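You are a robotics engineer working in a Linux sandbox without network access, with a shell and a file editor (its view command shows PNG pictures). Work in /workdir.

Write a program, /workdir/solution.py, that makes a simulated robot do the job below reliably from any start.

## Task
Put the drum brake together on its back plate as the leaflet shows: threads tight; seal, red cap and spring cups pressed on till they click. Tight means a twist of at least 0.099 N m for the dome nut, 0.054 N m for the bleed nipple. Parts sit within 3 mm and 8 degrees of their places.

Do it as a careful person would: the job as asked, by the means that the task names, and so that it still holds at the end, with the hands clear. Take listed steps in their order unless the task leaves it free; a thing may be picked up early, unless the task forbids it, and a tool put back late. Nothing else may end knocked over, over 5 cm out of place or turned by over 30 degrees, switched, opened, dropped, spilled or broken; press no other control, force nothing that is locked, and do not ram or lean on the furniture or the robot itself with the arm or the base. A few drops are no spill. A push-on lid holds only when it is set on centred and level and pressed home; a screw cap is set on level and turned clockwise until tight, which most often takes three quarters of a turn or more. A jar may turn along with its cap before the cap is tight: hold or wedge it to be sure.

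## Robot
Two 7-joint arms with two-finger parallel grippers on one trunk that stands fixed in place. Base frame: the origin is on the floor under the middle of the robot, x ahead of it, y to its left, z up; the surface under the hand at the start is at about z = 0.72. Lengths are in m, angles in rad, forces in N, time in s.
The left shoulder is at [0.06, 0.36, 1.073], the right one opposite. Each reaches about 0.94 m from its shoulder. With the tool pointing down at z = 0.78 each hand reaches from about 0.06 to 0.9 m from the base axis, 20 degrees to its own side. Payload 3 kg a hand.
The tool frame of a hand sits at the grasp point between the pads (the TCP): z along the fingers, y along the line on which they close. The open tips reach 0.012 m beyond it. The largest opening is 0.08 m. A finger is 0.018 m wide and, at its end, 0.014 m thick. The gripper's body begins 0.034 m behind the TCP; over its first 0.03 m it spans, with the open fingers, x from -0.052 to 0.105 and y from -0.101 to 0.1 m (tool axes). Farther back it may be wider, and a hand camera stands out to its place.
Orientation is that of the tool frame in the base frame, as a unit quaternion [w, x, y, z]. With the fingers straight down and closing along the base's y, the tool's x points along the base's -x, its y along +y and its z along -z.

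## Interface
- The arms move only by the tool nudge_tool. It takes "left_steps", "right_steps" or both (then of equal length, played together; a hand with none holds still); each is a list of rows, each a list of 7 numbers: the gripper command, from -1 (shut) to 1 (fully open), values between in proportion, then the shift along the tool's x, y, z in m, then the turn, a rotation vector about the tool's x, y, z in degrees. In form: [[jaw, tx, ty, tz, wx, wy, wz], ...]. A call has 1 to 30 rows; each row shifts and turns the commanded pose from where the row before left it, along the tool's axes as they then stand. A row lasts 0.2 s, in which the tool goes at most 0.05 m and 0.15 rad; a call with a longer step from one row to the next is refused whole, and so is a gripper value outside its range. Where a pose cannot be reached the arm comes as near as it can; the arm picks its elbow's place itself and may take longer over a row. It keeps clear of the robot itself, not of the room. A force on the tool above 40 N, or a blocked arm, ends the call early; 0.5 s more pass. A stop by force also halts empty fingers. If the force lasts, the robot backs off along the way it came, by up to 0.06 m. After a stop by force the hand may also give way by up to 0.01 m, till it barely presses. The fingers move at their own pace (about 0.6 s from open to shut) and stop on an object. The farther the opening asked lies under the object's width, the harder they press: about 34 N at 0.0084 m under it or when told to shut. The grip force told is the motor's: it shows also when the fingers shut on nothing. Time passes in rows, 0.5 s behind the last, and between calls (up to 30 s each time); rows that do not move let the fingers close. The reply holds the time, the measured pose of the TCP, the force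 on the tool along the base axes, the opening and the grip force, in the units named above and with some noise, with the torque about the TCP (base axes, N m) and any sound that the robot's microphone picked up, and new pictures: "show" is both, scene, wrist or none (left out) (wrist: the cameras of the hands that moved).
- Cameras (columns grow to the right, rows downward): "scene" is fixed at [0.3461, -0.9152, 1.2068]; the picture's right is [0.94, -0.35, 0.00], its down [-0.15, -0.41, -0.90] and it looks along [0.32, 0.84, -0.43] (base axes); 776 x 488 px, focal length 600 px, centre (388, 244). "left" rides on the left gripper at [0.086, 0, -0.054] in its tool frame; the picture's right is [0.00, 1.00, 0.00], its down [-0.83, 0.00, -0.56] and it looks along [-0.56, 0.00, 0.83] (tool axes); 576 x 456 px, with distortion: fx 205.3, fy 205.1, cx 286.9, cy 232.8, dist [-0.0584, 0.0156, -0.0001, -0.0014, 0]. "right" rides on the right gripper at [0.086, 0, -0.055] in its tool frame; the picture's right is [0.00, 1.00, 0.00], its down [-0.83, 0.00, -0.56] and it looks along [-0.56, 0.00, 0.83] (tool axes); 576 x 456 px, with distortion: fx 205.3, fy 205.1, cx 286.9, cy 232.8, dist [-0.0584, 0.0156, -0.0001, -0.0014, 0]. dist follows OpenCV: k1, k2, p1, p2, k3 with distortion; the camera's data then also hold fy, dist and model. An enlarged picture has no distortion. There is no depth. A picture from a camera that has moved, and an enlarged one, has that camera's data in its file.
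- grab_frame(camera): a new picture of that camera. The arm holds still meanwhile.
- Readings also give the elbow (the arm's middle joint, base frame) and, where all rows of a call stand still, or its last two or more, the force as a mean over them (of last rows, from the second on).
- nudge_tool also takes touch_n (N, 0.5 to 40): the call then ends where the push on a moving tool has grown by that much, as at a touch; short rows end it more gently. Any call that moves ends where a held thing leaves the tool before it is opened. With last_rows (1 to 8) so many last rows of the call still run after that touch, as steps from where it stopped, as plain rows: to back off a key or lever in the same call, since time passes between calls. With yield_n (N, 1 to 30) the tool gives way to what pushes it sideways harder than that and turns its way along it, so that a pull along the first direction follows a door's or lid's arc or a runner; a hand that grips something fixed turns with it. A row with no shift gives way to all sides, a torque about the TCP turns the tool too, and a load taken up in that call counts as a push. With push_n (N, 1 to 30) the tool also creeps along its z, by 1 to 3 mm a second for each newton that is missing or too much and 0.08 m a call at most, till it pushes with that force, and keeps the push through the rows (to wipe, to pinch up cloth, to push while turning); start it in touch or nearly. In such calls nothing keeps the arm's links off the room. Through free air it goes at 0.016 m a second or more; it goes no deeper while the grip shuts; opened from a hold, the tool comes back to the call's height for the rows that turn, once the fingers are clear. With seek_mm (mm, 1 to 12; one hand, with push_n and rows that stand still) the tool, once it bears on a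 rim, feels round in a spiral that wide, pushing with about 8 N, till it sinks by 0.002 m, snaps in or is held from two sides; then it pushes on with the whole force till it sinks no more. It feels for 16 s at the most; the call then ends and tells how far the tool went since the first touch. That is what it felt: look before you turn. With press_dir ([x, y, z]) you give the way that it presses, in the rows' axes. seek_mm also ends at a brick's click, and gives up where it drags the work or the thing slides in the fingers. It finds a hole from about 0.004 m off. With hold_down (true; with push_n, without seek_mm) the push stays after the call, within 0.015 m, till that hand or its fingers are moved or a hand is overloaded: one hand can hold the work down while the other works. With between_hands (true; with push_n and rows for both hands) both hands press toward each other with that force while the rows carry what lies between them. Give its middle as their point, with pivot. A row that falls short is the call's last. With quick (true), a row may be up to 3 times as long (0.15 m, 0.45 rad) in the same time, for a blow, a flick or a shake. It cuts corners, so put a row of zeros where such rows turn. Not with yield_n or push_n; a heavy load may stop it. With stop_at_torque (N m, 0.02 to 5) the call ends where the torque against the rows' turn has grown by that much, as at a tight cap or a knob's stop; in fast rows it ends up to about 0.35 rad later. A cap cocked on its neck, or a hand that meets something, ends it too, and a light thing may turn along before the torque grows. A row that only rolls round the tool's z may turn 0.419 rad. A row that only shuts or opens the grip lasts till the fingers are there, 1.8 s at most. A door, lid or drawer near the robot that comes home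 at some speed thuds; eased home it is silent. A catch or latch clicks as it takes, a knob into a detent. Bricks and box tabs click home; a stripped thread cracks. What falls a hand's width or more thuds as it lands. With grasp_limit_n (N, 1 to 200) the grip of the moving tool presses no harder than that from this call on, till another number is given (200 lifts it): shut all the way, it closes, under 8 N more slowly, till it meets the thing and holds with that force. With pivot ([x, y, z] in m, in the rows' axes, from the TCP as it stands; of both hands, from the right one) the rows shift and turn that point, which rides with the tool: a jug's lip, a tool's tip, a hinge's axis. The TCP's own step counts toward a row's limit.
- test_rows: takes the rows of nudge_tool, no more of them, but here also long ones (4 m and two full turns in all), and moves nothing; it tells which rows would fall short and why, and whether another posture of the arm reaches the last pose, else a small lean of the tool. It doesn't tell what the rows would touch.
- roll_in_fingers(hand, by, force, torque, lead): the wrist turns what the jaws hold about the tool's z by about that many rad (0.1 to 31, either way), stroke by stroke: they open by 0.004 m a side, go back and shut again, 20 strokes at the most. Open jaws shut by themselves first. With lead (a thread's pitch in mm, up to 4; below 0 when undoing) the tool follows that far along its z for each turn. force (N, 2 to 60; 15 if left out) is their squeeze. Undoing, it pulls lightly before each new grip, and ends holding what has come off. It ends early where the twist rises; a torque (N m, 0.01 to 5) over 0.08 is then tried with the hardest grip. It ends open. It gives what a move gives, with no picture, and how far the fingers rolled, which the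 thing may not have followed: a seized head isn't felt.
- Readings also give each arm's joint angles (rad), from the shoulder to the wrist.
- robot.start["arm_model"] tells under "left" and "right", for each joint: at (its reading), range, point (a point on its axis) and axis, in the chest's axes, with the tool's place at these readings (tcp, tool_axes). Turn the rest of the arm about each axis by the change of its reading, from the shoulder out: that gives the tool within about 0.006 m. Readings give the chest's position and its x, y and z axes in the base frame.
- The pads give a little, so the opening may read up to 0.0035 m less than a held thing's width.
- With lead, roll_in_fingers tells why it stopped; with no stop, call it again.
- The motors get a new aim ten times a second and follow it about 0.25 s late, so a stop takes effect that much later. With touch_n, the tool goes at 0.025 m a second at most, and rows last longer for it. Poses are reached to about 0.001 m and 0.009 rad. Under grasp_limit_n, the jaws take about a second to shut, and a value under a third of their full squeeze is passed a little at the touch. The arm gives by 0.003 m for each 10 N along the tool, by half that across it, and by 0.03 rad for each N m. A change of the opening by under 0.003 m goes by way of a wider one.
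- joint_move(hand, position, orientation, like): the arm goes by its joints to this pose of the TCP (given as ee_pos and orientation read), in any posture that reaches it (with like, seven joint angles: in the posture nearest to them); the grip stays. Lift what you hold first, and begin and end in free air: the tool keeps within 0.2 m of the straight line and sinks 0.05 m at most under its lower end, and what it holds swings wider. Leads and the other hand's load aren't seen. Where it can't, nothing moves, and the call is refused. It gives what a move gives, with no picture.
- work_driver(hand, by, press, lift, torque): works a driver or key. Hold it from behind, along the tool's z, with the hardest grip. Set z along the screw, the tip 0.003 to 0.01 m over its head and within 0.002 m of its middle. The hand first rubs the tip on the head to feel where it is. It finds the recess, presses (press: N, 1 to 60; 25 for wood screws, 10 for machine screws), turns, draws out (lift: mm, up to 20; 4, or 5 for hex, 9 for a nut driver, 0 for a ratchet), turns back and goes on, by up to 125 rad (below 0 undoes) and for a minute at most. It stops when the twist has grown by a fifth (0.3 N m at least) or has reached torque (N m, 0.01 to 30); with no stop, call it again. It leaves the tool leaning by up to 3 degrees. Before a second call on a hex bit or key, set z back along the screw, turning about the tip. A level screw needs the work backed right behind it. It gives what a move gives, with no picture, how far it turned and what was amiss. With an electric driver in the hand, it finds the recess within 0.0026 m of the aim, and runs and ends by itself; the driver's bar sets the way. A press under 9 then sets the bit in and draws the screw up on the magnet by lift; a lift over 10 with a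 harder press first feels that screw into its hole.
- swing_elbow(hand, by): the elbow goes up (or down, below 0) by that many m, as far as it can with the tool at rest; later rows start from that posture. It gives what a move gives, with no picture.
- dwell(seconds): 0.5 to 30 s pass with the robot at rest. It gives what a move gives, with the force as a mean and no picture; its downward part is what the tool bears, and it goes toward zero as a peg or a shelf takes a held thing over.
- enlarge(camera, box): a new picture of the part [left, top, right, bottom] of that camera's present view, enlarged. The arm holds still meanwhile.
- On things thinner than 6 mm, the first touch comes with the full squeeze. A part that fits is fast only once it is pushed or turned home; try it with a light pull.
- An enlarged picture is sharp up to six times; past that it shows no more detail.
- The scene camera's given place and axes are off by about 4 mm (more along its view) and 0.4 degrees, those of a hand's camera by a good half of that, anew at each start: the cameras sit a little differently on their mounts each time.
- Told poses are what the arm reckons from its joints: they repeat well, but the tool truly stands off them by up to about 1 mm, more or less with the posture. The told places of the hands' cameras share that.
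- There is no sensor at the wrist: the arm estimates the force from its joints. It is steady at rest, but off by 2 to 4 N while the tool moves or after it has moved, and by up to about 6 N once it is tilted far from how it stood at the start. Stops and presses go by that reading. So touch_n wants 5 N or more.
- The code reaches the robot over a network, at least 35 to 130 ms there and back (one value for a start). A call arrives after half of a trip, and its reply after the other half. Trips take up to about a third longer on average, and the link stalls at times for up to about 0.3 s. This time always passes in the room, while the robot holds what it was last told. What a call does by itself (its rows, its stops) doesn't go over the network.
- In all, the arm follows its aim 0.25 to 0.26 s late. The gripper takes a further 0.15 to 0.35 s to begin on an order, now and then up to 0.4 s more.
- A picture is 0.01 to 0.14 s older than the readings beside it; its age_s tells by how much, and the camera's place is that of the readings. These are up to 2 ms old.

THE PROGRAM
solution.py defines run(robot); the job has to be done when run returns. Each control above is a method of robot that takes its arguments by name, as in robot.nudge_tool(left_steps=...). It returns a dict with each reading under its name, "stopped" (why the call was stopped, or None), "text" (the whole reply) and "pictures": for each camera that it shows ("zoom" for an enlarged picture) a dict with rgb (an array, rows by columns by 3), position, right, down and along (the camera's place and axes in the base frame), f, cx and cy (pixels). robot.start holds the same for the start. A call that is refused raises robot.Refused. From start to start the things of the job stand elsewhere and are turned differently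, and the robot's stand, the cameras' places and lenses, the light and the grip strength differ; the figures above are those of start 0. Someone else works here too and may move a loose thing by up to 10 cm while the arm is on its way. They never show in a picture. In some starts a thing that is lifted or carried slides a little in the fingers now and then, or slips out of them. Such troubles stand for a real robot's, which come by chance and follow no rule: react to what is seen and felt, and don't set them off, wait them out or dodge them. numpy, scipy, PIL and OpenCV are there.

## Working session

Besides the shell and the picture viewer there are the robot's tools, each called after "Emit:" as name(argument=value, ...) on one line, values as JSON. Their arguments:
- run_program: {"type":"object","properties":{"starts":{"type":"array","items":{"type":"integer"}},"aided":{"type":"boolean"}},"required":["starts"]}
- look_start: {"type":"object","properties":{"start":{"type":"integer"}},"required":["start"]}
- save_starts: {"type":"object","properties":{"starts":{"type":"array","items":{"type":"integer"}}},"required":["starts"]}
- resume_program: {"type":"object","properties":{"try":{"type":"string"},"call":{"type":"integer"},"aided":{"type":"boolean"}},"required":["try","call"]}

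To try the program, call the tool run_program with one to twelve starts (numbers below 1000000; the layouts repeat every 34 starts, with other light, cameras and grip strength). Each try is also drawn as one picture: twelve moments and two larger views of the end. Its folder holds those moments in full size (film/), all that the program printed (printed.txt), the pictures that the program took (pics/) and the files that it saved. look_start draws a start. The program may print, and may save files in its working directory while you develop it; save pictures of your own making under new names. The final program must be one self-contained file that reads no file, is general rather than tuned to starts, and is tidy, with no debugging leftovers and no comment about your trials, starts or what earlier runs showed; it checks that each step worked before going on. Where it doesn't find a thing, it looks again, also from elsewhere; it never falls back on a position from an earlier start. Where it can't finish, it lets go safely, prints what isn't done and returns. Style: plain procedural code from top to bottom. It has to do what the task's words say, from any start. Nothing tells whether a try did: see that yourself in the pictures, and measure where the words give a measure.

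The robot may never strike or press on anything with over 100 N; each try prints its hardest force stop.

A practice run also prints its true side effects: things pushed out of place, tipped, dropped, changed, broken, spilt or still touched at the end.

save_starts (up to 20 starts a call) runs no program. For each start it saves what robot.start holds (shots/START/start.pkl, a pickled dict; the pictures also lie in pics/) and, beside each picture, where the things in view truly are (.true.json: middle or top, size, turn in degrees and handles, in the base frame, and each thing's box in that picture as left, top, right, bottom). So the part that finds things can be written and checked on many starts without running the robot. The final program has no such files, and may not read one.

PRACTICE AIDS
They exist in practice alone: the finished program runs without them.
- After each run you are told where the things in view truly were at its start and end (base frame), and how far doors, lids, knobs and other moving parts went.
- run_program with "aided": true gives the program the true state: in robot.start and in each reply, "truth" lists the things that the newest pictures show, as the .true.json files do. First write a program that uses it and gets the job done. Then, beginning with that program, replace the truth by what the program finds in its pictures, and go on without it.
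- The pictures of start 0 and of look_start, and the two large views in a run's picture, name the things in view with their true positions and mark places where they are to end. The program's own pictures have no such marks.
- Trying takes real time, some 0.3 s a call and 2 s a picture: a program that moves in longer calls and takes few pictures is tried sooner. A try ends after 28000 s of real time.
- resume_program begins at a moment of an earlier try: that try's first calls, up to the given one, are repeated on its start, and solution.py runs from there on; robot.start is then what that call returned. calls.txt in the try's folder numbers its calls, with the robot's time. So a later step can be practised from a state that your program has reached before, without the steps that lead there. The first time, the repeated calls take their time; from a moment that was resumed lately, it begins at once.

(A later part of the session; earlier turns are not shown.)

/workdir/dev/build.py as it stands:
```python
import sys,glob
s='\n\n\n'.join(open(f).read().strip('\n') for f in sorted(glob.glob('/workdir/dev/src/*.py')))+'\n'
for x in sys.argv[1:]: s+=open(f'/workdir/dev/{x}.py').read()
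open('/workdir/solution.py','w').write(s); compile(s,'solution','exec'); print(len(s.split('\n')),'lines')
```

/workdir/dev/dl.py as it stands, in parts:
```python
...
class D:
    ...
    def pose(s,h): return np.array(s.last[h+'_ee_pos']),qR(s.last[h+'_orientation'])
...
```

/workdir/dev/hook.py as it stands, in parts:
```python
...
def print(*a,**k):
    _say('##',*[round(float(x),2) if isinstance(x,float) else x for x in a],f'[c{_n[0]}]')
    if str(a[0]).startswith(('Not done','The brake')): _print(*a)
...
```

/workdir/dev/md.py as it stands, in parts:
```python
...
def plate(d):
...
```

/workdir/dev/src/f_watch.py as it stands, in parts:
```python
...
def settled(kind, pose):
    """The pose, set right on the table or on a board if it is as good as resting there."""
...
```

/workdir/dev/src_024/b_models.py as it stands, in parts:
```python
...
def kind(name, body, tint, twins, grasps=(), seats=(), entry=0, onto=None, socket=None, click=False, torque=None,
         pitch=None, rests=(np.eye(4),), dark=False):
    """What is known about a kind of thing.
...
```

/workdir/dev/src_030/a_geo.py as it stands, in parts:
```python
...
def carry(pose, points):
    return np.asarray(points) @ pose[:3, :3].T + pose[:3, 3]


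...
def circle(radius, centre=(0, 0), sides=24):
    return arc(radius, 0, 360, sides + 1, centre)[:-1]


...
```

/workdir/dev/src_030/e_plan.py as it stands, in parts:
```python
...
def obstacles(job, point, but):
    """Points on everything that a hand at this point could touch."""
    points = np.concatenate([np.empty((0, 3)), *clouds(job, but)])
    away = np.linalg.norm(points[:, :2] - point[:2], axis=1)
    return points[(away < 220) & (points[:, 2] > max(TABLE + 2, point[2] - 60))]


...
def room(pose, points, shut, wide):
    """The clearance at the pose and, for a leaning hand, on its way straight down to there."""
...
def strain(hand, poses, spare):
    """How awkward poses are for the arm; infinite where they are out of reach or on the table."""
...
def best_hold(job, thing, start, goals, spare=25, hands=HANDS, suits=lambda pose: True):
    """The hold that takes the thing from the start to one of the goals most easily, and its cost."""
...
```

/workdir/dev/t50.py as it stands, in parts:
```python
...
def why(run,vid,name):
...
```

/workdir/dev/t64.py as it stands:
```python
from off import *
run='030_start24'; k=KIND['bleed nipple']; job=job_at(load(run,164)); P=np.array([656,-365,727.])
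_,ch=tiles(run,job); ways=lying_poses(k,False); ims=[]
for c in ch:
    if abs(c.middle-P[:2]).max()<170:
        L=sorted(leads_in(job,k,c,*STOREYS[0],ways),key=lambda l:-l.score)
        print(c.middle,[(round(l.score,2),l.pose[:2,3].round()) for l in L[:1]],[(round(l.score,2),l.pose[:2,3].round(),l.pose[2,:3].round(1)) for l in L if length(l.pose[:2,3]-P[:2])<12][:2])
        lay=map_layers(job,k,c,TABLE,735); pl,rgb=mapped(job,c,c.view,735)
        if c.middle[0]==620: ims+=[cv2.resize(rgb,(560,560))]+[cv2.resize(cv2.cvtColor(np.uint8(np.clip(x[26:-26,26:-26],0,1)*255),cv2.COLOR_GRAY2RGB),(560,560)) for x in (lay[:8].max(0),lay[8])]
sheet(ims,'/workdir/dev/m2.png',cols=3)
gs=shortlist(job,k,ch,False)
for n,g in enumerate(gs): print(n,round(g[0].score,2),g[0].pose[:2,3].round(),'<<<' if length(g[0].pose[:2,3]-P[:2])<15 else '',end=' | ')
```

```bash
cd /workdir/dev; cat t50.py; cat off.py; sed -n 1,175p src/h_handle.py
```

```text
from off import *
def why(run,vid,name):
    job=job_at(load(run,vid)); k=KIND[name]
    f=[f for f in fits(run) if f['by']=='find' and f['name']==name and f['call']<=vid][-1]
    th=min([t for t in job.things if t.kind is k and t.seat is None],key=lambda t:length((t.pose-f['pose'])[:3,3])); th.pose=f['pose']; th.missing=False
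    print(run,name,'plate frame',(inverse(job.plate.pose)@th.pose)[:3].round(2))
    pts,own=obstacles(job,th.pose[:3,3],th),carry(th.pose,th.body['cloud']); out=[]
    for hand in HANDS:
        for tw in k.twins:
            for g in k.grasps:
                p=th.pose@tw@g.pose; s=strain(hand,p,8)
                if s<np.inf: out.append((round(room(p,pts,g.width,g.width+4.5),1),round(float(s),1),hand,g.width,attitude(hand,p)[1].round()))
    print(len(out),sorted(out,key=lambda o:-o[0])[:3])
    return job,th
if __name__=='__main__':
    why('027_start106',211,'wheel cylinder'); why('027_start110',252,'wheel cylinder'); why('027_start106',1249,'anchor link'); why('027_start110',924,'dome nut')
"""offline harness for new-style runs"""
import pickle,sys,glob,os,time
import numpy as np, cv2
from dv import load_src,overlay,sheet
from tr import truth
G=load_src(); globals().update({k:v for k,v in G.items() if not k.startswith('__')})
np.set_printoptions(precision=2,suppress=True,linewidth=170)
KIND={k.name:k for k in [BACK_PLATE]+BOARDS+STEPS}; NM={'back plate':'brake back plate'}
def load(run,i):
    v=pickle.load(open(f'/workdir/runs/{run}/v{i:04d}.pkl','rb')); v['image']=developed(v['rgb']); v['id']=i
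    v['screens']=[(FINGER,v['tool']@turn(z=s)@shift(y=v['open']/2)) for s in (0,180)]; return v
def fits(run):
    out=[]
    if os.path.exists(f'/workdir/runs/{run}/fits.pkl'):
        with open(f'/workdir/runs/{run}/fits.pkl','rb') as f:
            while True:
                try: out.append(pickle.load(f))
                except EOFError: break
    return out
def ids(run): return sorted(int(f[-8:-4]) for f in glob.glob(f'/workdir/runs/{run}/v*.pkl'))
def job_at(v):
    things=[SimpleNamespace(kind=KIND[n],body=KIND[n].body,pose=p,seat=None,missing=m) for n,p,s,m in v['state']]
    for t,(n,p,s,m) in zip(things,v['state']):
        if s: t.seat=inverse(things[0].pose)@p
    return SimpleNamespace(things=things,plate=things[0],held=None,white=v['white'],failures=[],busy=v['hand'])
def err(run,name,pose):
    T=truth(int(run.split('start')[1])%34); P=KIND[name].body['points']; mid=carry(pose,(P.min(0)+P.max(0))/2)
    es=[mid-np.array(t['centre'])*1e3 for t in T if t['name']==NM.get(name,name)]
    return min(es,key=length) if es else np.full(3,np.nan)
def mkchart(job,v,s,r,e=None): return SimpleNamespace(middle=np.array(s),reach=r,view=v,earlier=e or v)
def tiles(run,job):
    I=ids(run); k=next(j for j,i in enumerate(I) if load(run,i)['pose'][2,3]>1150); vs=[load(run,i) for i in I[k:k+18]]; k=0
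    return [mkchart(job,v,s,380) for v,s in zip(vs[k:k+3],OVERVIEWS)],[mkchart(job,v,s,230) for v,s in zip(vs[k+3:k+18],TILES)]
def job_st(run,call):
    S=pickle.load(open(f'/workdir/runs/{run}/st{call:04d}.pkl','rb'))
    things=[SimpleNamespace(kind=KIND[n],body=KIND[n].body,pose=p,seat=s,missing=m) for n,p,s,m in S['things']]
    return SimpleNamespace(things=things,plate=things[0],held=None,white=S['white'],failures=[],busy=S['busy'])
def plan_png(job,marks=(),out='/workdir/dev/m.png'):
    im=np.full((700,1200,3),255,np.uint8); P=lambda p:(int(600-p[1]),int(1000-p[0]))
    for t in job.things:
        if t.missing: continue
        for p in carry(t.pose,t.body['points']): cv2.circle(im,P(p),1,(0,0,0) if t.kind.seats else (160,160,160),-1)
    for m in marks: cv2.circle(im,P(m),6,(255,0,0),2)
    sheet([im],out,1)

# ---------------------------------------------------------------- picking up and setting down


def note_attempt(job, hand, thing, pose):
    job.attempt = SimpleNamespace(hand=hand, thing=thing, pose=pose)


def grip(job, thing, goals, **wishes):
    """Looks at the thing from close by and shuts the fingers on it, so that it can be taken to a goal."""
    hands = HANDS
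    for _ in range(4):
        _, hold = best_hold(job, thing, thing.pose, goals, hands=hands, **wishes)
        if hold is None:
            raise Cornered(f"the {thing.kind.name} cannot be taken hold of")
        hand, hands, before = hold.hand, [hold.hand], thing.pose
        note_attempt(job, hand, thing, hold.pose)
        set_jaws(job, hand, hold.wide)
        travel(job, hand, raised(job, hand, shift(z=16) @ hold.pose, min(top_of(thing), hold.pose[2, 3]) + 8))
        if not sight(job, hand, thing):
            lose(thing)
        step = step_between(before, thing.pose)
        if length(step[:3]) < 2.5 and length(step[3:]) < 4:
            break
    goal = thing.pose @ hold.twin @ inverse(hold.place)
    home_in(job, hand, shift(z=tool(job, hand)[2, 3] - goal[2, 3] - 5) @ goal)
    if descend(job, hand, tool(job, hand)[2, 3] - goal[2, 3], 2.5, 8)["stopped"]:
        if tool(job, hand)[2, 3] > goal[2, 3] + 2.5:
            raise Setback(f"the fingers met something on their way to the {thing.kind.name}")
        ascend(job, hand, 0.7)
    set_jaws(job, hand, 0)
    if not hold.least + 0.5 < opening(job, hand) < hold.width + 2.5:
        raise Setback(f"the grip on the {thing.kind.name} is not right")
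    hold.pose, centred = tool(job, hand), hold.place[1, 3]
    hold.gripped = hold.place = inverse(hold.pose) @ thing.pose @ hold.twin
    hold.place[1, 3] = centred
    return hold


def take(job, thing, goals):
    job.held = grip(job, thing, goals)
    ascend(job, job.held.hand, 22, 4)
    check_held(job, look_held(job))


def look_held(job):
    held = job.held
    return look(job, held.hand, (tool(job, held.hand) @ held.place)[:3, 3], 2 * held.thing.body["radius"] + 26)


def check_held(job, view):
    """Makes sure how the thing sits in the fingers, unless they squash it out of its shape."""
    held = job.held
    if opening(job, held.hand) > held.width - 3.5 and not sight_held(job, view):
        lose(held.thing, "has shifted in the fingers")


def release(job):
    held, job.held = job.held, None
    held.thing.pose = tool(job, held.hand) @ held.place
    set_jaws(job, held.hand, held.width + 6)


def put_back(job):
    """Returns the held thing to where it was taken from."""
    held = job.held
    travel(job, held.hand, shift(z=25) @ held.pose)
    home_in(job, held.hand, shift(z=15) @ held.pose)
    descend(job, held.hand, tool(job, held.hand)[2, 3] - held.pose[2, 3], 1.5, 5)
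    release(job)


def height_over(job, goal):
    return (tool(job, job.held.hand) @ job.held.place)[2, 3] - goal[2, 3]


def choose_goal(job, goals):
    """The goal that suits the thing best as it now sits in the fingers."""
    held = job.held
    _, goal = landing(job, held, [shift(z=2) @ goal for goal in goals], 8)
    if goal is None:
        lose(held.thing, "cannot be set down as it is held")
    goal = shift(z=-2) @ goal
    note_attempt(job, held.hand, held.thing, goal @ inverse(held.place))
    return goal


def set_down(job, goals):
    hand, thing = job.held.hand, job.held.thing
    goal = choose_goal(job, goals)
    travel(job, hand, shift(z=14) @ goal @ inverse(job.held.place))
    check_held(job, look_held(job))
    home_in(job, hand, shift(z=8) @ goal @ inverse(job.held.place))
    descend(job, hand, height_over(job, goal) + 2.5, 1, 5)
    release(job)
    glide(job, hand, tool(job, hand) @ shift(z=-16), 4)
    ascend(job, hand, 16)
    thing.pose = lowered(thing.body, at_rest(thing.kind, thing.pose))
    if not sight(job, hand, thing):
        lose(thing)


def upright_hand(job, position):
    """The hand for upright work at this place: the one in use, unless the other reaches it better."""
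    return max(HANDS, key=lambda hand: min(slack(hand, posed(position, 0)), 25) + (hand == job.busy))


def touch_top(job, thing, top, width, way=(0, 0)):
    """Sets the fingertips on a point on top of a thing, turned so that they are free to go that way."""
    middle = top + TIP * UP
    hand, points = upright_hand(job, middle), obstacles(job, middle, thing)
    poses = [posed(middle, heading, (0, lean, 0)) for heading in range(0, 360, 15) for lean in (0, -15, 15, -30)]
    costs = [strain(hand, pose, 8) + shunned(job, hand, pose)
             + sum(cramped(room(shift(*spot, -1) @ pose, points, width, width)) for spot in ((0, 0), way))
             for pose in poses]
    if min(costs) == np.inf:
        raise Cornered(f"the {thing.kind.name} cannot be got at")
    pose = poses[np.argmin(costs)]
    note_attempt(job, hand, thing, pose)
    set_jaws(job, hand, width)
    travel(job, hand, shift(z=9) @ pose)
    home_in(job, hand, shift(z=2) @ pose)
    descend(job, hand, 6, 0.7, 5)


def draw_out(job, thing):
    """Drags a thing that lies too close to something toward free space, or else slides the plate away from it."""
    here, cloud = thing.pose[:2, 3], carry(thing.pose, thing.body["cloud"])
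    points = obstacles(job, thing.pose[:3, 3], thing)
    walls = cKDTree(np.r_[points[points[:, 2] > cloud[:, 2].min() + 2.5, :2], [here + (200, 0)]])

    def space(way):
        return sum(np.minimum(walls.query(cloud[::5, :2] + share * way)[0], 30).mean() for share in (0.3, 0.6, 1))

    way = max(circle(30), key=lambda way: space(way) - way[0] / 15)
    free = np.minimum(walls.query(cloud[:, :2])[0], 20)
    top = cloud[np.argmax(cloud[:, 2] + free / 8 - np.linalg.norm(cloud[:, :2] - here, axis=1) / 20)]
    try:
        touch_top(job, thing, top, 0, way)
        glide(job, job.busy, shift(*way) @ tool(job, job.busy), 1.5, **pushing(job, job.busy, 4))
        ascend(job, job.busy, 20, 3)
        thing.pose = shift(*way * 0.7) @ thing.pose
    except Cornered:
        if thing.pose[2, 3] > TABLE + PLATE_FLOOR or length(here - job.plate.pose[:2, 3]) > PLATE_RADIUS + 30:
            lose(thing, "cannot be got at")
        bring_plate(job, here, PLATE_RADIUS + 50)
    thing.missing = True
    if not find(job, thing, []):
        lose(thing)


def free_spots(job, thing, shun):
    """A few roomy places on the table that both arms reach, the best first."""
    points = np.concatenate([shun, *(cloud[:, :2] for cloud in clouds(job, thing))])
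    spots = np.array([(x, y) for x in range(390, 740, 15) for y in range(-420, 421, 15)], float)
    space = cKDTree(points).query(spots)[0] - thing.body["radius"]
    stretch = np.hypot(spots[:, 0] - 60, abs(spots[:, 1]) + 360)
    costs = np.where(space > 12, np.maximum(stretch - 680, 0) / 3 - np.minimum(space, 70), np.inf)
    costs += np.linalg.norm(spots - thing.pose[:2, 3], axis=1) / 40
    chosen = []
    while len(chosen) < 3 and costs.min() < np.inf:
        chosen.append(spots[costs.argmin()])
        costs[np.linalg.norm(spots - chosen[-1], axis=1) < 90] = np.inf
    return chosen


def standings(kind, spot, rest, yaws=range(0, 360, 30)):
    return [lowered(kind.body, shift(*spot) @ turn(z=yaw) @ rest) for yaw in yaws]


def ways_to_leave(kind, spot, index, present, yaws=range(0, 360, 30)):
    """Poses for letting go of a part at this spot; a stout one may be left tipped, to settle on the new rest."""
    tilts = (0,)
    if index != present and kind.body is SHOE:
        tilts = (0, 22) if index == 1 else (25, 48)
```

```bash
cd /workdir/dev; cat > t66.py <<'E'
from t50 import *
for vid in (390,410):
    job,th=why('030_start22',vid,'anchor link')
    b=job.things[1]
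    print('board',b.pose[:3].round(3))
    b.pose=settled(job,b.kind,b.pose) if 'job' in settled.__code__.co_varnames[:3] else settled(b.kind,b.pose)
    print('board',b.pose[:3].round(3))
    print('link',th.pose[:3].round(2))
    try:
        c,h=best_hold(job,th,th.pose,[job.plate.pose@s for s in th.kind.seats])
        print(c,h and (h.hand,h.pose[:3].round(2)))
    except Exception as e: print('exc',e)
    pts=obstacles(job,th.pose[:3,3],th)
    for g in th.kind.grasps:
        p=th.pose@g.pose
        if p[2,2]<-.9:
            print(g.cost,p[:3,3].round(1),round(room(p,pts,g.width,g.width+4.5),2),round(room(p,pts,g.width,g.width+12),2), strain('right',p,8))
    here, cloud = th.pose[:2, 3], carry(th.pose, th.body["cloud"])
    points=pts
    walls = cKDTree(np.r_[points[points[:, 2] > cloud[:, 2].min() + 2.5, :2], [here + (200, 0)]])
    def space(way):
        return sum(np.minimum(walls.query(cloud[::5, :2] + share * way)[0], 30).mean() for share in (0.3, 0.6, 1))
    way = max(circle(30), key=lambda way: space(way) - way[0] / 15)
    free = np.minimum(walls.query(cloud[:, :2])[0], 20)
    top = cloud[np.argmax(cloud[:, 2] + free / 8 - np.linalg.norm(cloud[:, :2] - here, axis=1) / 20)]
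    print('way',way,'top',top,'here',here)
E
sed -n 20,45p src/f_watch.py; python3 t66.py; python3 t64.py
```

```text
def at_rest(kind, pose):
    up = pose[:3, :3] @ nearest_rest(kind, pose)[1]
    return nudged(pose, np.r_[0, 0, 0, unit(np.cross(up, UP)) * angle_between(up, UP)])


def settled(kind, pose):
    """The pose, set right on the table or on a board if it is as good as resting there."""
    if not kind.seats:
        return lowered(kind.body, at_rest(kind, pose))
    if np.radians(length(step_between(pose, at_rest(kind, pose))[3:])) * kind.body["radius"] < 1:
        pose = at_rest(kind, pose)
    floors = [lowered(kind.body, pose, floor) for floor in (TABLE, TABLE + BOARD_TOP)]
    return next((resting for resting in floors if abs(resting[2, 3] - pose[2, 3]) < 2), pose)


def screens_for(job, thing, pose):
    """The other things that may hide a part of the thing in this pose."""
    return [(other.body, other.pose) for other in job.things
            if other is not thing and not other.missing and other.kind.grasps
            and length(other.pose[:3, 3] - pose[:3, 3]) < other.body["radius"] + thing.body["radius"] + 30]


def refit(job, thing, views, give, families):
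    """Fits the thing from its believed pose and from the likeliest of each family of other poses."""
    screens = screens_for(job, thing, thing.pose)
030_start22 anchor link plate frame [[  1.     0.09   0.01 322.31]
 [ -0.09   1.     0.   -36.89]
 [ -0.01  -0.     1.     6.54]]
280 [(np.float64(6.0), 6.9, 'right', 22, array([-0., 40.,  0.])), (np.float64(6.0), 4.3, 'right', 22, array([ 0., 40., -0.])), (np.float64(6.0), 4.3, 'right', 22, array([ 0., 40., -0.]))]
board [[  -0.      1.     -0.01  654.84]
 [  -1.     -0.     -0.   -350.12]
 [  -0.      0.01    1.    720.96]]
board [[  -0.      1.      0.    654.84]
 [  -1.     -0.      0.   -350.12]
 [   0.     -0.      1.    720.  ]]
link [[  -0.      1.     -0.    643.74]
 [  -1.     -0.     -0.   -371.87]
 [  -0.      0.      1.    730.9 ]]
4.038323959205168 ('right', array([[  -0.  ,   -1.  ,    0.  ,  643.74],
       [  -1.  ,    0.  ,    0.  , -371.87],
       [  -0.  ,   -0.  ,   -1.  ,  742.4 ]]))
0.0 [ 643.7 -369.1  738.4] 0.0 0.0 4.890473002076692
3.75 [ 643.7 -383.2  743.5] 1.5 1.5 4.793555414089345
3.75 [ 643.8 -355.   733.3] 0.0 0.0 inf
1.0 [ 643.7 -368.2  741. ] 0.0 0.0 4.8971630070537415
4.75 [ 643.7 -382.3  746.2] 4.17 4.17 4.80004771037833
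4.75 [ 643.8 -354.1  735.9] 0.0 0.0 4.997161869113376
2.0 [ 643.7 -367.9  741.7] 0.0 0.0 4.898837589467987
5.75 [ 643.7 -382.   746.8] 4.85 4.85 4.80167289830821
5.75 [ 643.8 -353.8  736.6] 0.0 0.0 4.9988849622200195
0.0 [ 643.7 -370.5  738.8] 0.0 0.0 3.881085852960488
3.75 [ 643.7 -385.2  741.4] 0.0 0.0 3.779880552469257
3.75 [ 643.8 -355.7  736.2] 0.0 0.0 3.985467270606553
1.0 [ 643.7 -370.   741.5] 0.1 0.1 3.8844712670676955
4.75 [ 643.7 -384.8  744.1] 2.49 2.49 3.7831605518701688
4.75 [ 643.8 -355.2  738.9] 0.0 0.0 3.988956202948622
2.0 [ 643.7 -369.9  742.2] 0.73 0.73 3.8853181582064353
5.75 [ 643.7 -384.6  744.8] 3.18 3.18 3.7839810978028554
5.75 [ 643.8 -355.1  739.6] 0.0 0.0 3.989828962568236
0.0 [ 643.7 -371.9  738.9] 0.0 0.0 2.8714325247055057
3.75 [ 643.7 -386.9  738.9] 0.0 0.0 2.7689972912210115
3.75 [ 643.8 -356.9  738.9] 0.0 0.0 2.977148075625361
1.0 [ 643.7 -371.9  741.7] 0.7 0.7 2.871432524705309
4.75 [ 643.7 -386.9  741.7] 0.7 0.7 2.768997291220785
4.75 [ 643.8 -356.9  741.7] 0.7 0.7 2.9771480756251956
2.0 [ 643.7 -371.9  742.4] 1.4 1.4 2.8714325247052606
5.75 [ 643.7 -386.9  742.4] 1.4 1.4 2.7689972912207295
5.75 [ 643.8 -356.9  742.4] 1.4 1.4 2.9771480756251547
0.0 [ 643.7 -373.3  738.8] 0.0 0.0 3.8618067255204296
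3.75 [ 643.7 -388.   736.2] 0.0 0.0 3.7612048102957694
3.75 [ 643.8 -358.5  741.4] 0.0 0.0 3.9655952747164736
1.0 [ 643.7 -373.7  741.5] 0.0 0.0 3.8584444622187117
4.75 [ 643.7 -388.5  738.9] 0.0 0.0 3.757948312391121
4.75 [ 643.8 -359.   744.1] 2.5 2.5 3.9621290304271617
2.0 [ 643.7 -373.9  742.2] 0.62 0.62 3.8576044362528092
5.75 [ 643.7 -388.6  739.6] 0.0 0.0 3.7571347356261677
5.75 [ 643.8 -359.1  744.8] 3.2 3.2 3.961262998754713
0.0 [ 643.7 -374.6  738.4] 0.0 0.0 4.852500621541717
3.75 [ 643.7 -388.7  733.3] 0.0 0.0 inf
3.75 [ 643.8 -360.5  743.5] 1.52 1.52 4.951190534166814
1.0 [ 643.7 -375.6  741. ] 0.0 0.0 4.845900424852157
4.75 [ 643.7 -389.7  735.9] 0.0 0.0 4.7503154519860065
4.75 [ 643.8 -361.5  746.2] 4.24 4.24 4.944394423668206
2.0 [ 643.7 -375.8  741.7] 0.0 0.0 4.844252474023302
5.75 [ 643.7 -389.9  736.6] 0.0 0.0 4.748717283415017
5.75 [ 643.8 -361.7  746.8] 4.93 4.93 4.942697457000688
0.0 [ 643.7 -374.6  738.4] 0.0 0.0 2.262723052136404
3.75 [ 643.8 -360.5  743.5] 1.52 1.52 2.252225853190277
3.75 [ 643.7 -388.7  733.3] 0.0 0.0 inf
1.0 [ 643.7 -375.6  741. ] 0.0 0.0 2.2634479262495706
4.75 [ 643.8 -361.5  746.2] 4.24 4.24 2.252928922437903
4.75 [ 643.7 -389.7  735.9] 0.0 0.0 2.2742914384012756
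2.0 [ 643.7 -375.8  741.7] 0.0 0.0 2.263629378810563
5.75 [ 643.8 -361.7  746.8] 4.93 4.93 2.253104918727198
5.75 [ 643.7 -389.9  736.6] 0.0 0.0 2.2744784574028714
0.0 [ 643.7 -373.3  738.8] 0.0 0.0 1.2617060243193892
3.75 [ 643.8 -358.5  741.4] 0.0 0.0 1.2507449512924376
3.75 [ 643.7 -388.   736.2] 0.0 0.0 1.2730223231578996
1.0 [ 643.7 -373.7  741.5] 0.0 0.0 1.2620727975885724
4.75 [ 643.8 -359.   744.1] 2.5 2.5 1.2511001574958265
4.75 [ 643.7 -388.5  738.9] 0.0 0.0 1.2734009151054866
2.0 [ 643.7 -373.9  742.2] 0.62 0.62 1.262164551085465
5.75 [ 643.8 -359.1  744.8] 3.2 3.2 1.2511890178342568
5.75 [ 643.7 -388.6  739.6] 0.0 0.0 1.2734956244597584
0.0 [ 643.7 -371.9  738.9] 0.0 0.0 0.26066052981972954
3.75 [ 643.8 -356.9  738.9] 0.0 0.0 0.249566607072436
3.75 [ 643.7 -386.9  738.9] 0.0 0.0 0.2721199709851889
1.0 [ 643.7 -371.9  741.7] 0.7 0.7 0.26066052981975085
4.75 [ 643.8 -356.9  741.7] 0.7 0.7 0.24956660707245287
4.75 [ 643.7 -386.9  741.7] 0.7 0.7 0.27211997098521506
2.0 [ 643.7 -371.9  742.4] 1.4 1.4 0.26066052981975607
5.75 [ 643.8 -356.9  742.4] 1.4 1.4 0.24956660707245706
5.75 [ 643.7 -386.9  742.4] 1.4 1.4 0.2721199709852216
0.0 [ 643.7 -370.5  738.8] 0.0 0.0 1.259617553293129
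3.75 [ 643.8 -355.7  736.2] 0.0 0.0 1.2487224051176424
3.75 [ 643.7 -385.2  741.4] 0.0 0.0 1.2708664646936931
1.0 [ 643.7 -370.   741.5] 0.1 0.1 1.2592533593423372
4.75 [ 643.8 -355.2  738.9] 0.0 0.0 1.2483697174610213
4.75 [ 643.7 -384.8  744.1] 2.49 2.49 1.2704905042096208
2.0 [ 643.7 -369.9  742.2] 0.73 0.73 1.2591623707210913
5.75 [ 643.8 -355.1  739.6] 0.0 0.0 1.24828160397717
5.75 [ 643.7 -384.6  744.8] 3.18 3.18 1.2703965751939592
0.0 [ 643.7 -369.1  738.4] 0.0 0.0 2.258609555068551
3.75 [ 643.8 -355.   733.3] 0.0 0.0 inf
3.75 [ 643.7 -383.2  743.5] 1.5 1.5 2.2693042301810364
1.0 [ 643.7 -368.2  741. ] 0.0 0.0 2.2578946869243635
4.75 [ 643.8 -354.1  735.9] 0.0 0.0 2.247543034113395
4.75 [ 643.7 -382.3  746.2] 4.17 4.17 2.2685673073595187
2.0 [ 643.7 -367.9  741.7] 0.0 0.0 2.257716201528677
5.75 [ 643.8 -353.8  736.6] 0.0 0.0 2.2473699384890855
5.75 [ 643.7 -382.   746.8] 4.85 4.85 2.2683833129881625
way [-15.    25.98] top [ 644.33 -372.72  732.8 ] here [ 643.74 -371.87]
030_start22 anchor link plate frame [[  0.99   0.1    0.01 319.42]
 [ -0.1    0.99   0.   -63.01]
 [ -0.01  -0.     1.     6.68]]
280 [(np.float64(3.7), 5.0, 'right', 22, array([-0., 20.,  0.])), (np.float64(3.7), 2.2, 'right', 22, array([  0., -20.,   0.])), (np.float64(3.7), 2.2, 'right', 22, array([  0., -20.,   0.]))]
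board [[  -0.      1.     -0.01  654.84]
 [  -1.     -0.     -0.   -350.12]
 [  -0.      0.01    1.    720.96]]
board [[  -0.      1.      0.    654.84]
 [  -1.     -0.      0.   -350.12]
 [   0.     -0.      1.    720.  ]]
link [[  -0.01    1.     -0.    617.46]
 [  -1.     -0.01   -0.   -371.36]
 [  -0.      0.      1.    730.9 ]]
8.883244591904134 ('right', array([[  -0.01,   -1.  ,    0.  ,  617.59],
       [  -0.98,    0.01,    0.17, -358.47],
       [  -0.17,   -0.  ,   -0.98,  744.14]]))
0.0 [ 617.5 -368.6  738.4] 0.0 0.0 4.919662618309956
3.75 [ 617.4 -382.7  743.5] 0.0 0.0 4.817360623764154
3.75 [ 617.6 -354.5  733.3] 0.0 0.0 inf
1.0 [ 617.5 -367.7  741. ] 0.0 0.0 4.926728035904457
4.75 [ 617.4 -381.8  746.2] 0.0 0.0 4.824210260055363
4.75 [ 617.6 -353.6  735.9] 0.0 0.0 5.032389206910451
2.0 [ 617.5 -367.4  741.7] 0.0 0.0 4.928496659175275
5.75 [ 617.4 -381.5  746.8] 0.0 0.0 4.82592497842177
5.75 [ 617.6 -353.3  736.6] 0.0 0.0 5.034210646329695
0.0 [ 617.5 -370.   738.8] 0.0 0.0 3.909749477504486
3.75 [ 617.3 -384.7  741.4] 0.0 0.0 3.8029347625670624
3.75 [ 617.6 -355.2  736.2] 0.0 0.0 4.0200277900879176
1.0 [ 617.5 -369.5  741.5] 0.0 0.0 3.913324482291522
4.75 [ 617.3 -384.3  744.1] 0.0 0.0 3.8063946850323074
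4.75 [ 617.6 -354.7  738.9] 0.0 0.0 4.023715538518863
2.0 [ 617.5 -369.4  742.2] 0.0 0.0 3.9142188197507046
5.75 [ 617.3 -384.1  744.8] 0.0 0.0 3.8072602623979908
5.75 [ 617.6 -354.6  739.6] 0.0 0.0 4.024638048273049
0.0 [ 617.5 -371.4  738.9] 0.0 0.0 2.8995558707048805
3.75 [ 617.3 -386.4  738.9] 0.0 0.0 2.791455133881372
3.75 [ 617.6 -356.4  738.9] 0.0 0.0 3.0112346190427575
1.0 [ 617.5 -371.4  741.7] 0.0 0.0 2.899555870704156
4.75 [ 617.3 -386.4  741.7] 0.0 0.0 2.7914551338806244
4.75 [ 617.6 -356.4  741.7] 0.7 0.7 3.011234619042064
2.0 [ 617.5 -371.4  742.4] 0.0 0.0 2.899555870703975
5.75 [ 617.3 -386.4  742.4] 0.0 0.0 2.7914551338804356
5.75 [ 617.6 -356.4  742.4] 1.4 1.4 3.0112346190418875
0.0 [ 617.5 -372.8  738.8] 0.0 0.0 3.8893929692397995
3.75 [ 617.3 -387.5  736.2] 0.0 0.0 3.7832371256983803
3.75 [ 617.6 -358.   741.4] 0.0 0.0 3.9990253899542774
1.0 [ 617.4 -373.2  741.5] 0.0 0.0 3.885843217264455
4.75 [ 617.3 -388.   738.9] 0.0 0.0 3.7798028906874443
4.75 [ 617.6 -358.5  744.1] 2.49 2.49 3.995362325142118
2.0 [ 617.4 -373.4  742.2] 0.0 0.0 3.8849563683071917
5.75 [ 617.3 -388.1  739.6] 0.0 0.0 3.7789449307137946
5.75 [ 617.6 -358.6  744.8] 3.18 3.18 3.9944471351003337
0.0 [ 617.4 -374.1  738.4] 0.0 0.0 4.879568232109528
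3.75 [ 617.3 -388.2  733.3] 0.0 0.0 inf
3.75 [ 617.6 -360.   743.5] 1.5 1.5 4.983803424500099
1.0 [ 617.4 -375.1  741. ] 0.0 0.0 4.872600776773885
4.75 [ 617.3 -389.2  735.9] 0.0 0.0 4.77175396816061
4.75 [ 617.6 -361.   746.2] 3.74 3.74 4.976622403129882
2.0 [ 617.4 -375.3  741.7] 0.0 0.0 4.870861203008967
5.75 [ 617.3 -389.4  736.6] 0.0 0.0 4.7700687797972
5.75 [ 617.6 -361.2  746.8] 3.74 3.74 4.974829391792913
0.0 [ 617.4 -374.1  738.4] 0.0 0.0 2.2597810604092192
3.75 [ 617.6 -360.   743.5] 1.5 1.5 2.248890851859991
3.75 [ 617.3 -388.2  733.3] 0.0 0.0 inf
1.0 [ 617.4 -375.1  741. ] 0.0 0.0 2.2605336790423283
4.75 [ 617.6 -361.   746.2] 3.74 3.74 2.2496197266255393
4.75 [ 617.3 -389.2  735.9] 0.0 0.0 2.2718013752730073
2.0 [ 617.4 -375.3  741.7] 0.0 0.0 2.2607220888133477
5.75 [ 617.6 -361.2  746.8] 3.74 3.74 2.2498021943986393
5.75 [ 617.3 -389.4  736.6] 0.0 0.0 2.2719958588152367
0.0 [ 617.5 -372.8  738.8] 0.0 0.0 1.2587252367194162
3.75 [ 617.6 -358.   741.4] 0.0 0.0 1.2473558397751645
3.75 [ 617.3 -387.5  736.2] 0.0 0.0 1.2704817371815258
1.0 [ 617.4 -373.2  741.5] 0.0 0.0 1.2591059834054772
4.75 [ 617.6 -358.5  744.1] 2.49 2.49 1.2477239944167713
4.75 [ 617.3 -388.   738.9] 0.0 0.0 1.2708753766281282
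2.0 [ 617.4 -373.4  742.2] 0.0 0.0 1.259201235661547
5.75 [ 617.6 -358.6  744.8] 3.18 3.18 1.2478160970022667
5.75 [ 617.3 -388.1  739.6] 0.0 0.0 1.2709738534978445
0.0 [ 617.5 -371.4  738.9] 0.0 0.0 0.2576396979307889
3.75 [ 617.6 -356.4  738.9] 0.0 0.0 0.2461343566509773
3.75 [ 617.3 -386.4  738.9] 0.0 0.0 0.26954328016877194
1.0 [ 617.5 -371.4  741.7] 0.0 0.0 0.25763969793086594
4.75 [ 617.6 -356.4  741.7] 0.7 0.7 0.24613435665104674
4.75 [ 617.3 -386.4  741.7] 0.0 0.0 0.26954328016885737
2.0 [ 617.5 -371.4  742.4] 0.0 0.0 0.25763969793088515
5.75 [ 617.6 -356.4  742.4] 1.4 1.4 0.24613435665106406
5.75 [ 617.3 -386.4  742.4] 0.0 0.0 0.2695432801688788
0.0 [ 617.5 -370.   738.8] 0.0 0.0 1.2565575785113419
3.75 [ 617.6 -355.2  736.2] 0.0 0.0 1.245259930348749
3.75 [ 617.3 -384.7  741.4] 0.0 0.0 1.268240583197257
1.0 [ 617.5 -369.5  741.5] 0.0 0.0 1.25617964209978
4.75 [ 617.6 -354.7  738.9] 0.0 0.0 1.2448945135798977
4.75 [ 617.3 -384.3  744.1] 0.0 0.0 1.2678498164794716
2.0 [ 617.5 -369.4  742.2] 0.0 0.0 1.2560852232073574
5.75 [ 617.6 -354.6  739.6] 0.0 0.0 1.2448032228882397
5.75 [ 617.3 -384.1  744.8] 0.0 0.0 1.2677521914933996
0.0 [ 617.5 -368.6  738.4] 0.0 0.0 2.255511592939599
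3.75 [ 617.6 -354.5  733.3] 0.0 0.0 inf
3.75 [ 617.4 -382.7  743.5] 0.0 0.0 2.266616957860922
1.0 [ 617.5 -367.7  741. ] 0.0 0.0 2.2547698762121473
4.75 [ 617.6 -353.6  735.9] 0.0 0.0 2.244038068160357
4.75 [ 617.4 -381.8  746.2] 0.0 0.0 2.26585119886005
2.0 [ 617.5 -367.4  741.7] 0.0 0.0 2.2545846992851413
5.75 [ 617.6 -353.3  736.6] 0.0 0.0 2.2438587539954913
5.75 [ 617.4 -381.5  746.8] 0.0 0.0 2.2656600169786922
way [28.98  7.76] top [ 622.07 -370.26  732.8 ] here [ 617.46 -371.36]
[ 810 -210] [(0.51, array([ 944., -245.]))] []
[ 620 -210] [(0.36, array([752., -79.]))] []
[ 620 -420] [(0.44, array([ 649., -366.]))] [(0.44, array([ 649., -366.]), array([0., 0., 1.])), (0.42, array([ 647., -368.]), array([0., 1., 0.]))]
[ 810 -420] [(0.45, array([ 723., -520.]))] []
0 0.97 [ 715. -193.]  | 1 0.97 [ 646. -367.] <<< | 2 0.9 [408. 289.]  | 3 0.89 [ 941. -246.]  | 4 0.87 [725. -67.]  | 5 0.86 [953. -79.]  | 6 0.84 [691. 511.]  | 7 0.84 [944. -69.]  | 8 0.83 [406. 143.]  | 9 0.83 [831. 362.]  | 10 0.82 [ 722. -521.]  | 11 0.82 [754. -77.]  | 12 0.8 [431. -80.]  | 13 0.8 [ 721. -507.]  | 14 0.8 [ 510. -507.]  | 15 0.79 [822. 354.]  | 16 0.79 [321. 425.]  | 17 0.79 [825. 450.]  | 18 0.77 [592. 167.]  | 19 0.77 [408. 147.]  | 20 0.77 [749. -71.]  | 21 0.76 [ 336. -474.]  | 22 0.76 [425. -69.]  | 23 0.76 [405. 300.]  | 24 0.75 [439. -85.]  | 25 0.75 [605. 161.]  | 26 0.73 [407. 339.]  | 27 0.72 [824. 432.]  | 28 0.71 [ 523. -495.]  | 29 0.71 [405. 111.]  | 30 0.71 [391. -56.]  | 31 0.71 [ 597. -413.]  | 32 0.7 [ 513. -522.]  | 33 0.7 [ 448. -158.]  | 34 0.69 [ 452. -168.]  | 35 0.69 [406. 166.]  | 36 0.68 [429. 447.]  | 37 0.66 [410. 414.]  | 38 0.62 [ 329. -499.]  | 39 0.61 [402. 105.]  | 
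```

```bash
cd /workdir/dev; cp -r src src_031; python3 build.py hook; python3 lint.py | grep -v top | head; cat dry.py | head -80; (timeout 500 python3 dry.py 35 > d0.txt 2>&1 &) ; timeout 500 python3 dry.py 102 > d1.txt 2>&1; tail -5 d0.txt d1.txt
```

```text
2093 lines
unused in new_kind {'socket', 'seats', 'rests', 'twins', 'body', 'grasps', 'torque', 'click', 'entry', 'name', 'pitch', 'finish', 'tint', 'onto'}
shadows in new_kind {'grasps'}
"""dry run of /workdir/solution.py with a kinematic stub and stubbed vision: catches python errors only"""
import sys,os,pickle,numpy as np,shutil,time
start=sys.argv[1]; SRC=sys.argv[2] if len(sys.argv)>2 else '022_start35'
d=f'/tmp/dry_start{start}'; shutil.rmtree(d,ignore_errors=True); os.makedirs(d); os.chdir(d)
src=open('/workdir/solution.py').read(); k=src.find('# ======== dev hook'); k=len(src) if k<0 else k
G={'__name__':'sol'}; exec(compile(src[:k],'solution.py','exec'),G); globals().update({a:b for a,b in G.items() if a[:2]!='__'})
import glob
st=pickle.load(open(sorted(glob.glob(f'/workdir/runs/{SRC}/st*.pkl'))[2],'rb'))
V=pickle.load(open(sorted(glob.glob(f'/workdir/runs/{SRC}/v*.pkl'))[10],'rb'))
rng=np.random.default_rng(int(start))
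def frames():
    f=sys._getframe()
    while f: yield f; f=f.f_back
class Robot:
    class Refused(Exception): pass
    def __init__(s):
        s.P=dict(left=shift(657,16,1057)@DOWN,right=shift(403,-353,1072)@DOWN); s.w=dict(left=80,right=80); s.obj=dict(left=0,right=0); s.t=0; s.turned=0
        s.start=s.reply(); s.start['pictures']={h:dict(rgb=np.zeros((456,576,3),np.uint8),f=205,cx=288,cy=230) for h in HANDS}
    def reply(s,text='',stopped=None):
        s.t+=1; r=dict(text=text,stopped=stopped,time=s.t)
        for h in HANDS:
            r.update({h+'_ee_pos':s.P[h][:3,3]/1000,h+'_orientation':np.roll(Rotation.from_matrix(s.P[h][:3,:3]).as_quat(),1),h+'_grip_width':s.w[h]/1000,h+'_force':[0,0,0],h+'_moment':[0,0,0],h+'_joint angles':[0]*7,h+'_gripper_force':0})
        return r
    def nudge_tool(s,**k):
        h='left' if 'left_steps' in k else 'right'; rows=k[h+'_steps']; assert 1<=len(rows)<=30; text=''
        F={f.f_code.co_name:f for f in frames()}
        for r in rows:
            assert all(type(x) in(float,int) for x in r),r
            assert length(r[1:4])<=0.0501 and length(r[4:])<=(8.59 if r[4] or r[5] else 24),r
            s.P[h]=s.P[h]@shift(*np.multiply(r[1:4],1000))@turn(*r[4:]); ask=(r[0]+1)*40
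            if ask<s.w[h]-1 and not s.obj[h]:
                for f in frames():
                    L=f.f_locals
                    if f.f_code.co_name=='grip' and 'goal' in L: s.obj[h]=L['hold'].width-.5
                    if f.f_code.co_name=='screw_in' and 'sunk' in L: s.obj[h]=L['grasp'].width-.5
            if ask>s.obj[h]+1: s.obj[h]=0
            s.w[h]=max(ask,s.obj[h])
        if 'touch_n' in k and 'set_on' in F: s.P[h]=shift(z=3)@s.P[h]
        if 'push_n' in k: text='heard: snap'
        if 'stroke' in F:
            s.turned+=1
            if s.turned%5==0: s.w[h]+=1
        return s.reply(text)
    def swing_elbow(s,**k): return s.reply()
    def joint_move(s,**k): return s.reply()
    def enlarge(s,**k): return dict(s.reply(),pictures=dict(zoom=dict(rgb=V['rgb'],f=V['f'],cx=288,cy=228)))
used=set()
def best_fit(job,thing,starts,rise,views):
    if rng.random()<(.15 if thing.pose is None else .7): return np.float64(0.1),starts[0]
    if thing.pose is None:
        i=next(i for i,t in enumerate(st['things']) if t[0]==thing.kind.name and i not in used); used.add(i); return np.float64(.7),st['things'][i][1]
    if thing is job.plate: return np.float64(.7),thing.pose
    if thing.body is SHOE: return np.float64(.7),lowered(thing.body,shift(*free_spots(job,thing,np.empty((0,2)))[0])@turn(x=180*(thing.pose[2,2]<0)))
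    return np.float64(.7),lowered(thing.body,shift(*free_spots(job,thing,np.empty((0,2)))[0])@turn(z=rng.random()*360)@thing.kind.rests[rng.integers(len(thing.kind.rests))])
def shortlist(job,kind,charts,askew):
    return [[SimpleNamespace(pose=shift(500+30*i,rng.normal()*100,735),floor=720.,ray=np.array([0,0,-1.]),view=charts[0].view)] for i in range(8)]
def refit(job,thing,views,give,families,*a,**k):
    if rng.random()<.01: return thing.pose,np.float64(.1)
    return thing.pose,np.float64(.7)
G.update(best_fit=best_fit,shortlist=shortlist,refit=refit,calibrate=lambda job,hand:True)
exec(compile(src[k:],'hook','exec'),G)
t=time.time(); G['run'](Robot()); print(f'{time.time()-t:.0f}s')
if os.path.exists('log.txt'): os.system("grep '^##' log.txt | cut -c4-70 | tr '\\n' ' ' | cut -c1-1500; rm v*.pkl")
tail: option used in invalid context -- 5
```

```bash
cd /workdir/dev; sleep 20; tail -n 8 d0.txt | cut -c1-1500; echo; tail -n 8 d1.txt | cut -c1-1500
```

```text
== hub seal [ 826. -261.  726.] [c144] == wheel cylinder [700. -56. 742.] [c168] == bleed nipple [ 508. -116.  732.] [c189] == dust cap [ 708. -363.  727.] [c228] == brake shoe [609. 373. 744.] [c252] == brake shoe [608. 497. 744.] [c274] == anchor link [ 655. -283.  740.] [c295] == dome nut [486.  57. 729.] [c317] Setback: the dome nut is not where it should be. [c320] == dome nut [435.  90. 727.] [c345] restand? dome nut [c345] restood True 6s [c365] == dome nut [ 672. -149.  738.] [c406] == adjuster strut [689. 212. 733.] [c445] == steady spring [ 628. -144.  736.] [c468] == steady spring [ 488. -204.  727.] [c490] == spring cup [ 595. -231.  739.] [c512] == spring cup [ 595. -293.  739.] [c536] The brake is put together. [c560] end cpu 15s sim 561s 
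The brake is put together.
18s

== hub seal [ 826. -261.  726.] [c152] CHAOS drop hub seal [ 9.  6. 91.] [c164] Setback: the hub seal was dropped. [c164] == hub seal [435. -30. 726.] [c171] == wheel cylinder [700. -56. 742.] [c195] == bleed nipple [ 508. -116.  732.] [c217] CHAOS drop bleed nipple [ 9. 55. 97.] [c229] Setback: the bleed nipple was dropped. [c229] == bleed nipple [480. -75. 726.] [c272] restand? bleed nipple [c272] restood False 20s [c272] == dust cap [ 708. -363.  727.] [c313] == brake shoe [609. 373. 744.] [c337] CHAOS drop brake shoe [-19.  -3. 122.] [c349] Setback: the brake shoe was dropped. [c349] == brake shoe [405. 195. 735.] [c356] == brake shoe [608. 497. 744.] [c378] CHAOS drop brake shoe [-46.  -3. 122.] [c390] Setback: the brake shoe was dropped. [c390] == brake shoe [405. 195. 735.] [c409] == anchor link [ 655. -283.  740.] [c430] == dome nut [486.  57. 729.] [c452] CHAOS drop dome nut [  -7. -124.  116.] [c462] Setback: the dome nut was dropped. [c462] == dome nut [435.  90. 728.] [c477] == dome nut [ 672. -149.  738.] [c517] CHAOS drop dome nut [ 88. -16. 116.] [c529] Setback: the dome nut was dropped. [c529] == dome nut [480. -75. 728.] [c536] == adjuster strut [689. 212. 733.] [c574] Setback: the adjuster strut is not on its seat. [c597] == adjuster strut [420. 180. 730.] [c611] == steady spring [ 628. -144.  736.] [c633] CHAOS drop steady spring [  1.   5. 114.] [c646] Setback: the steady spring was dropped. [c646] == steady spring [450. -30. 727.] [c692] == steady spring 
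The brake is put together.
42s
```

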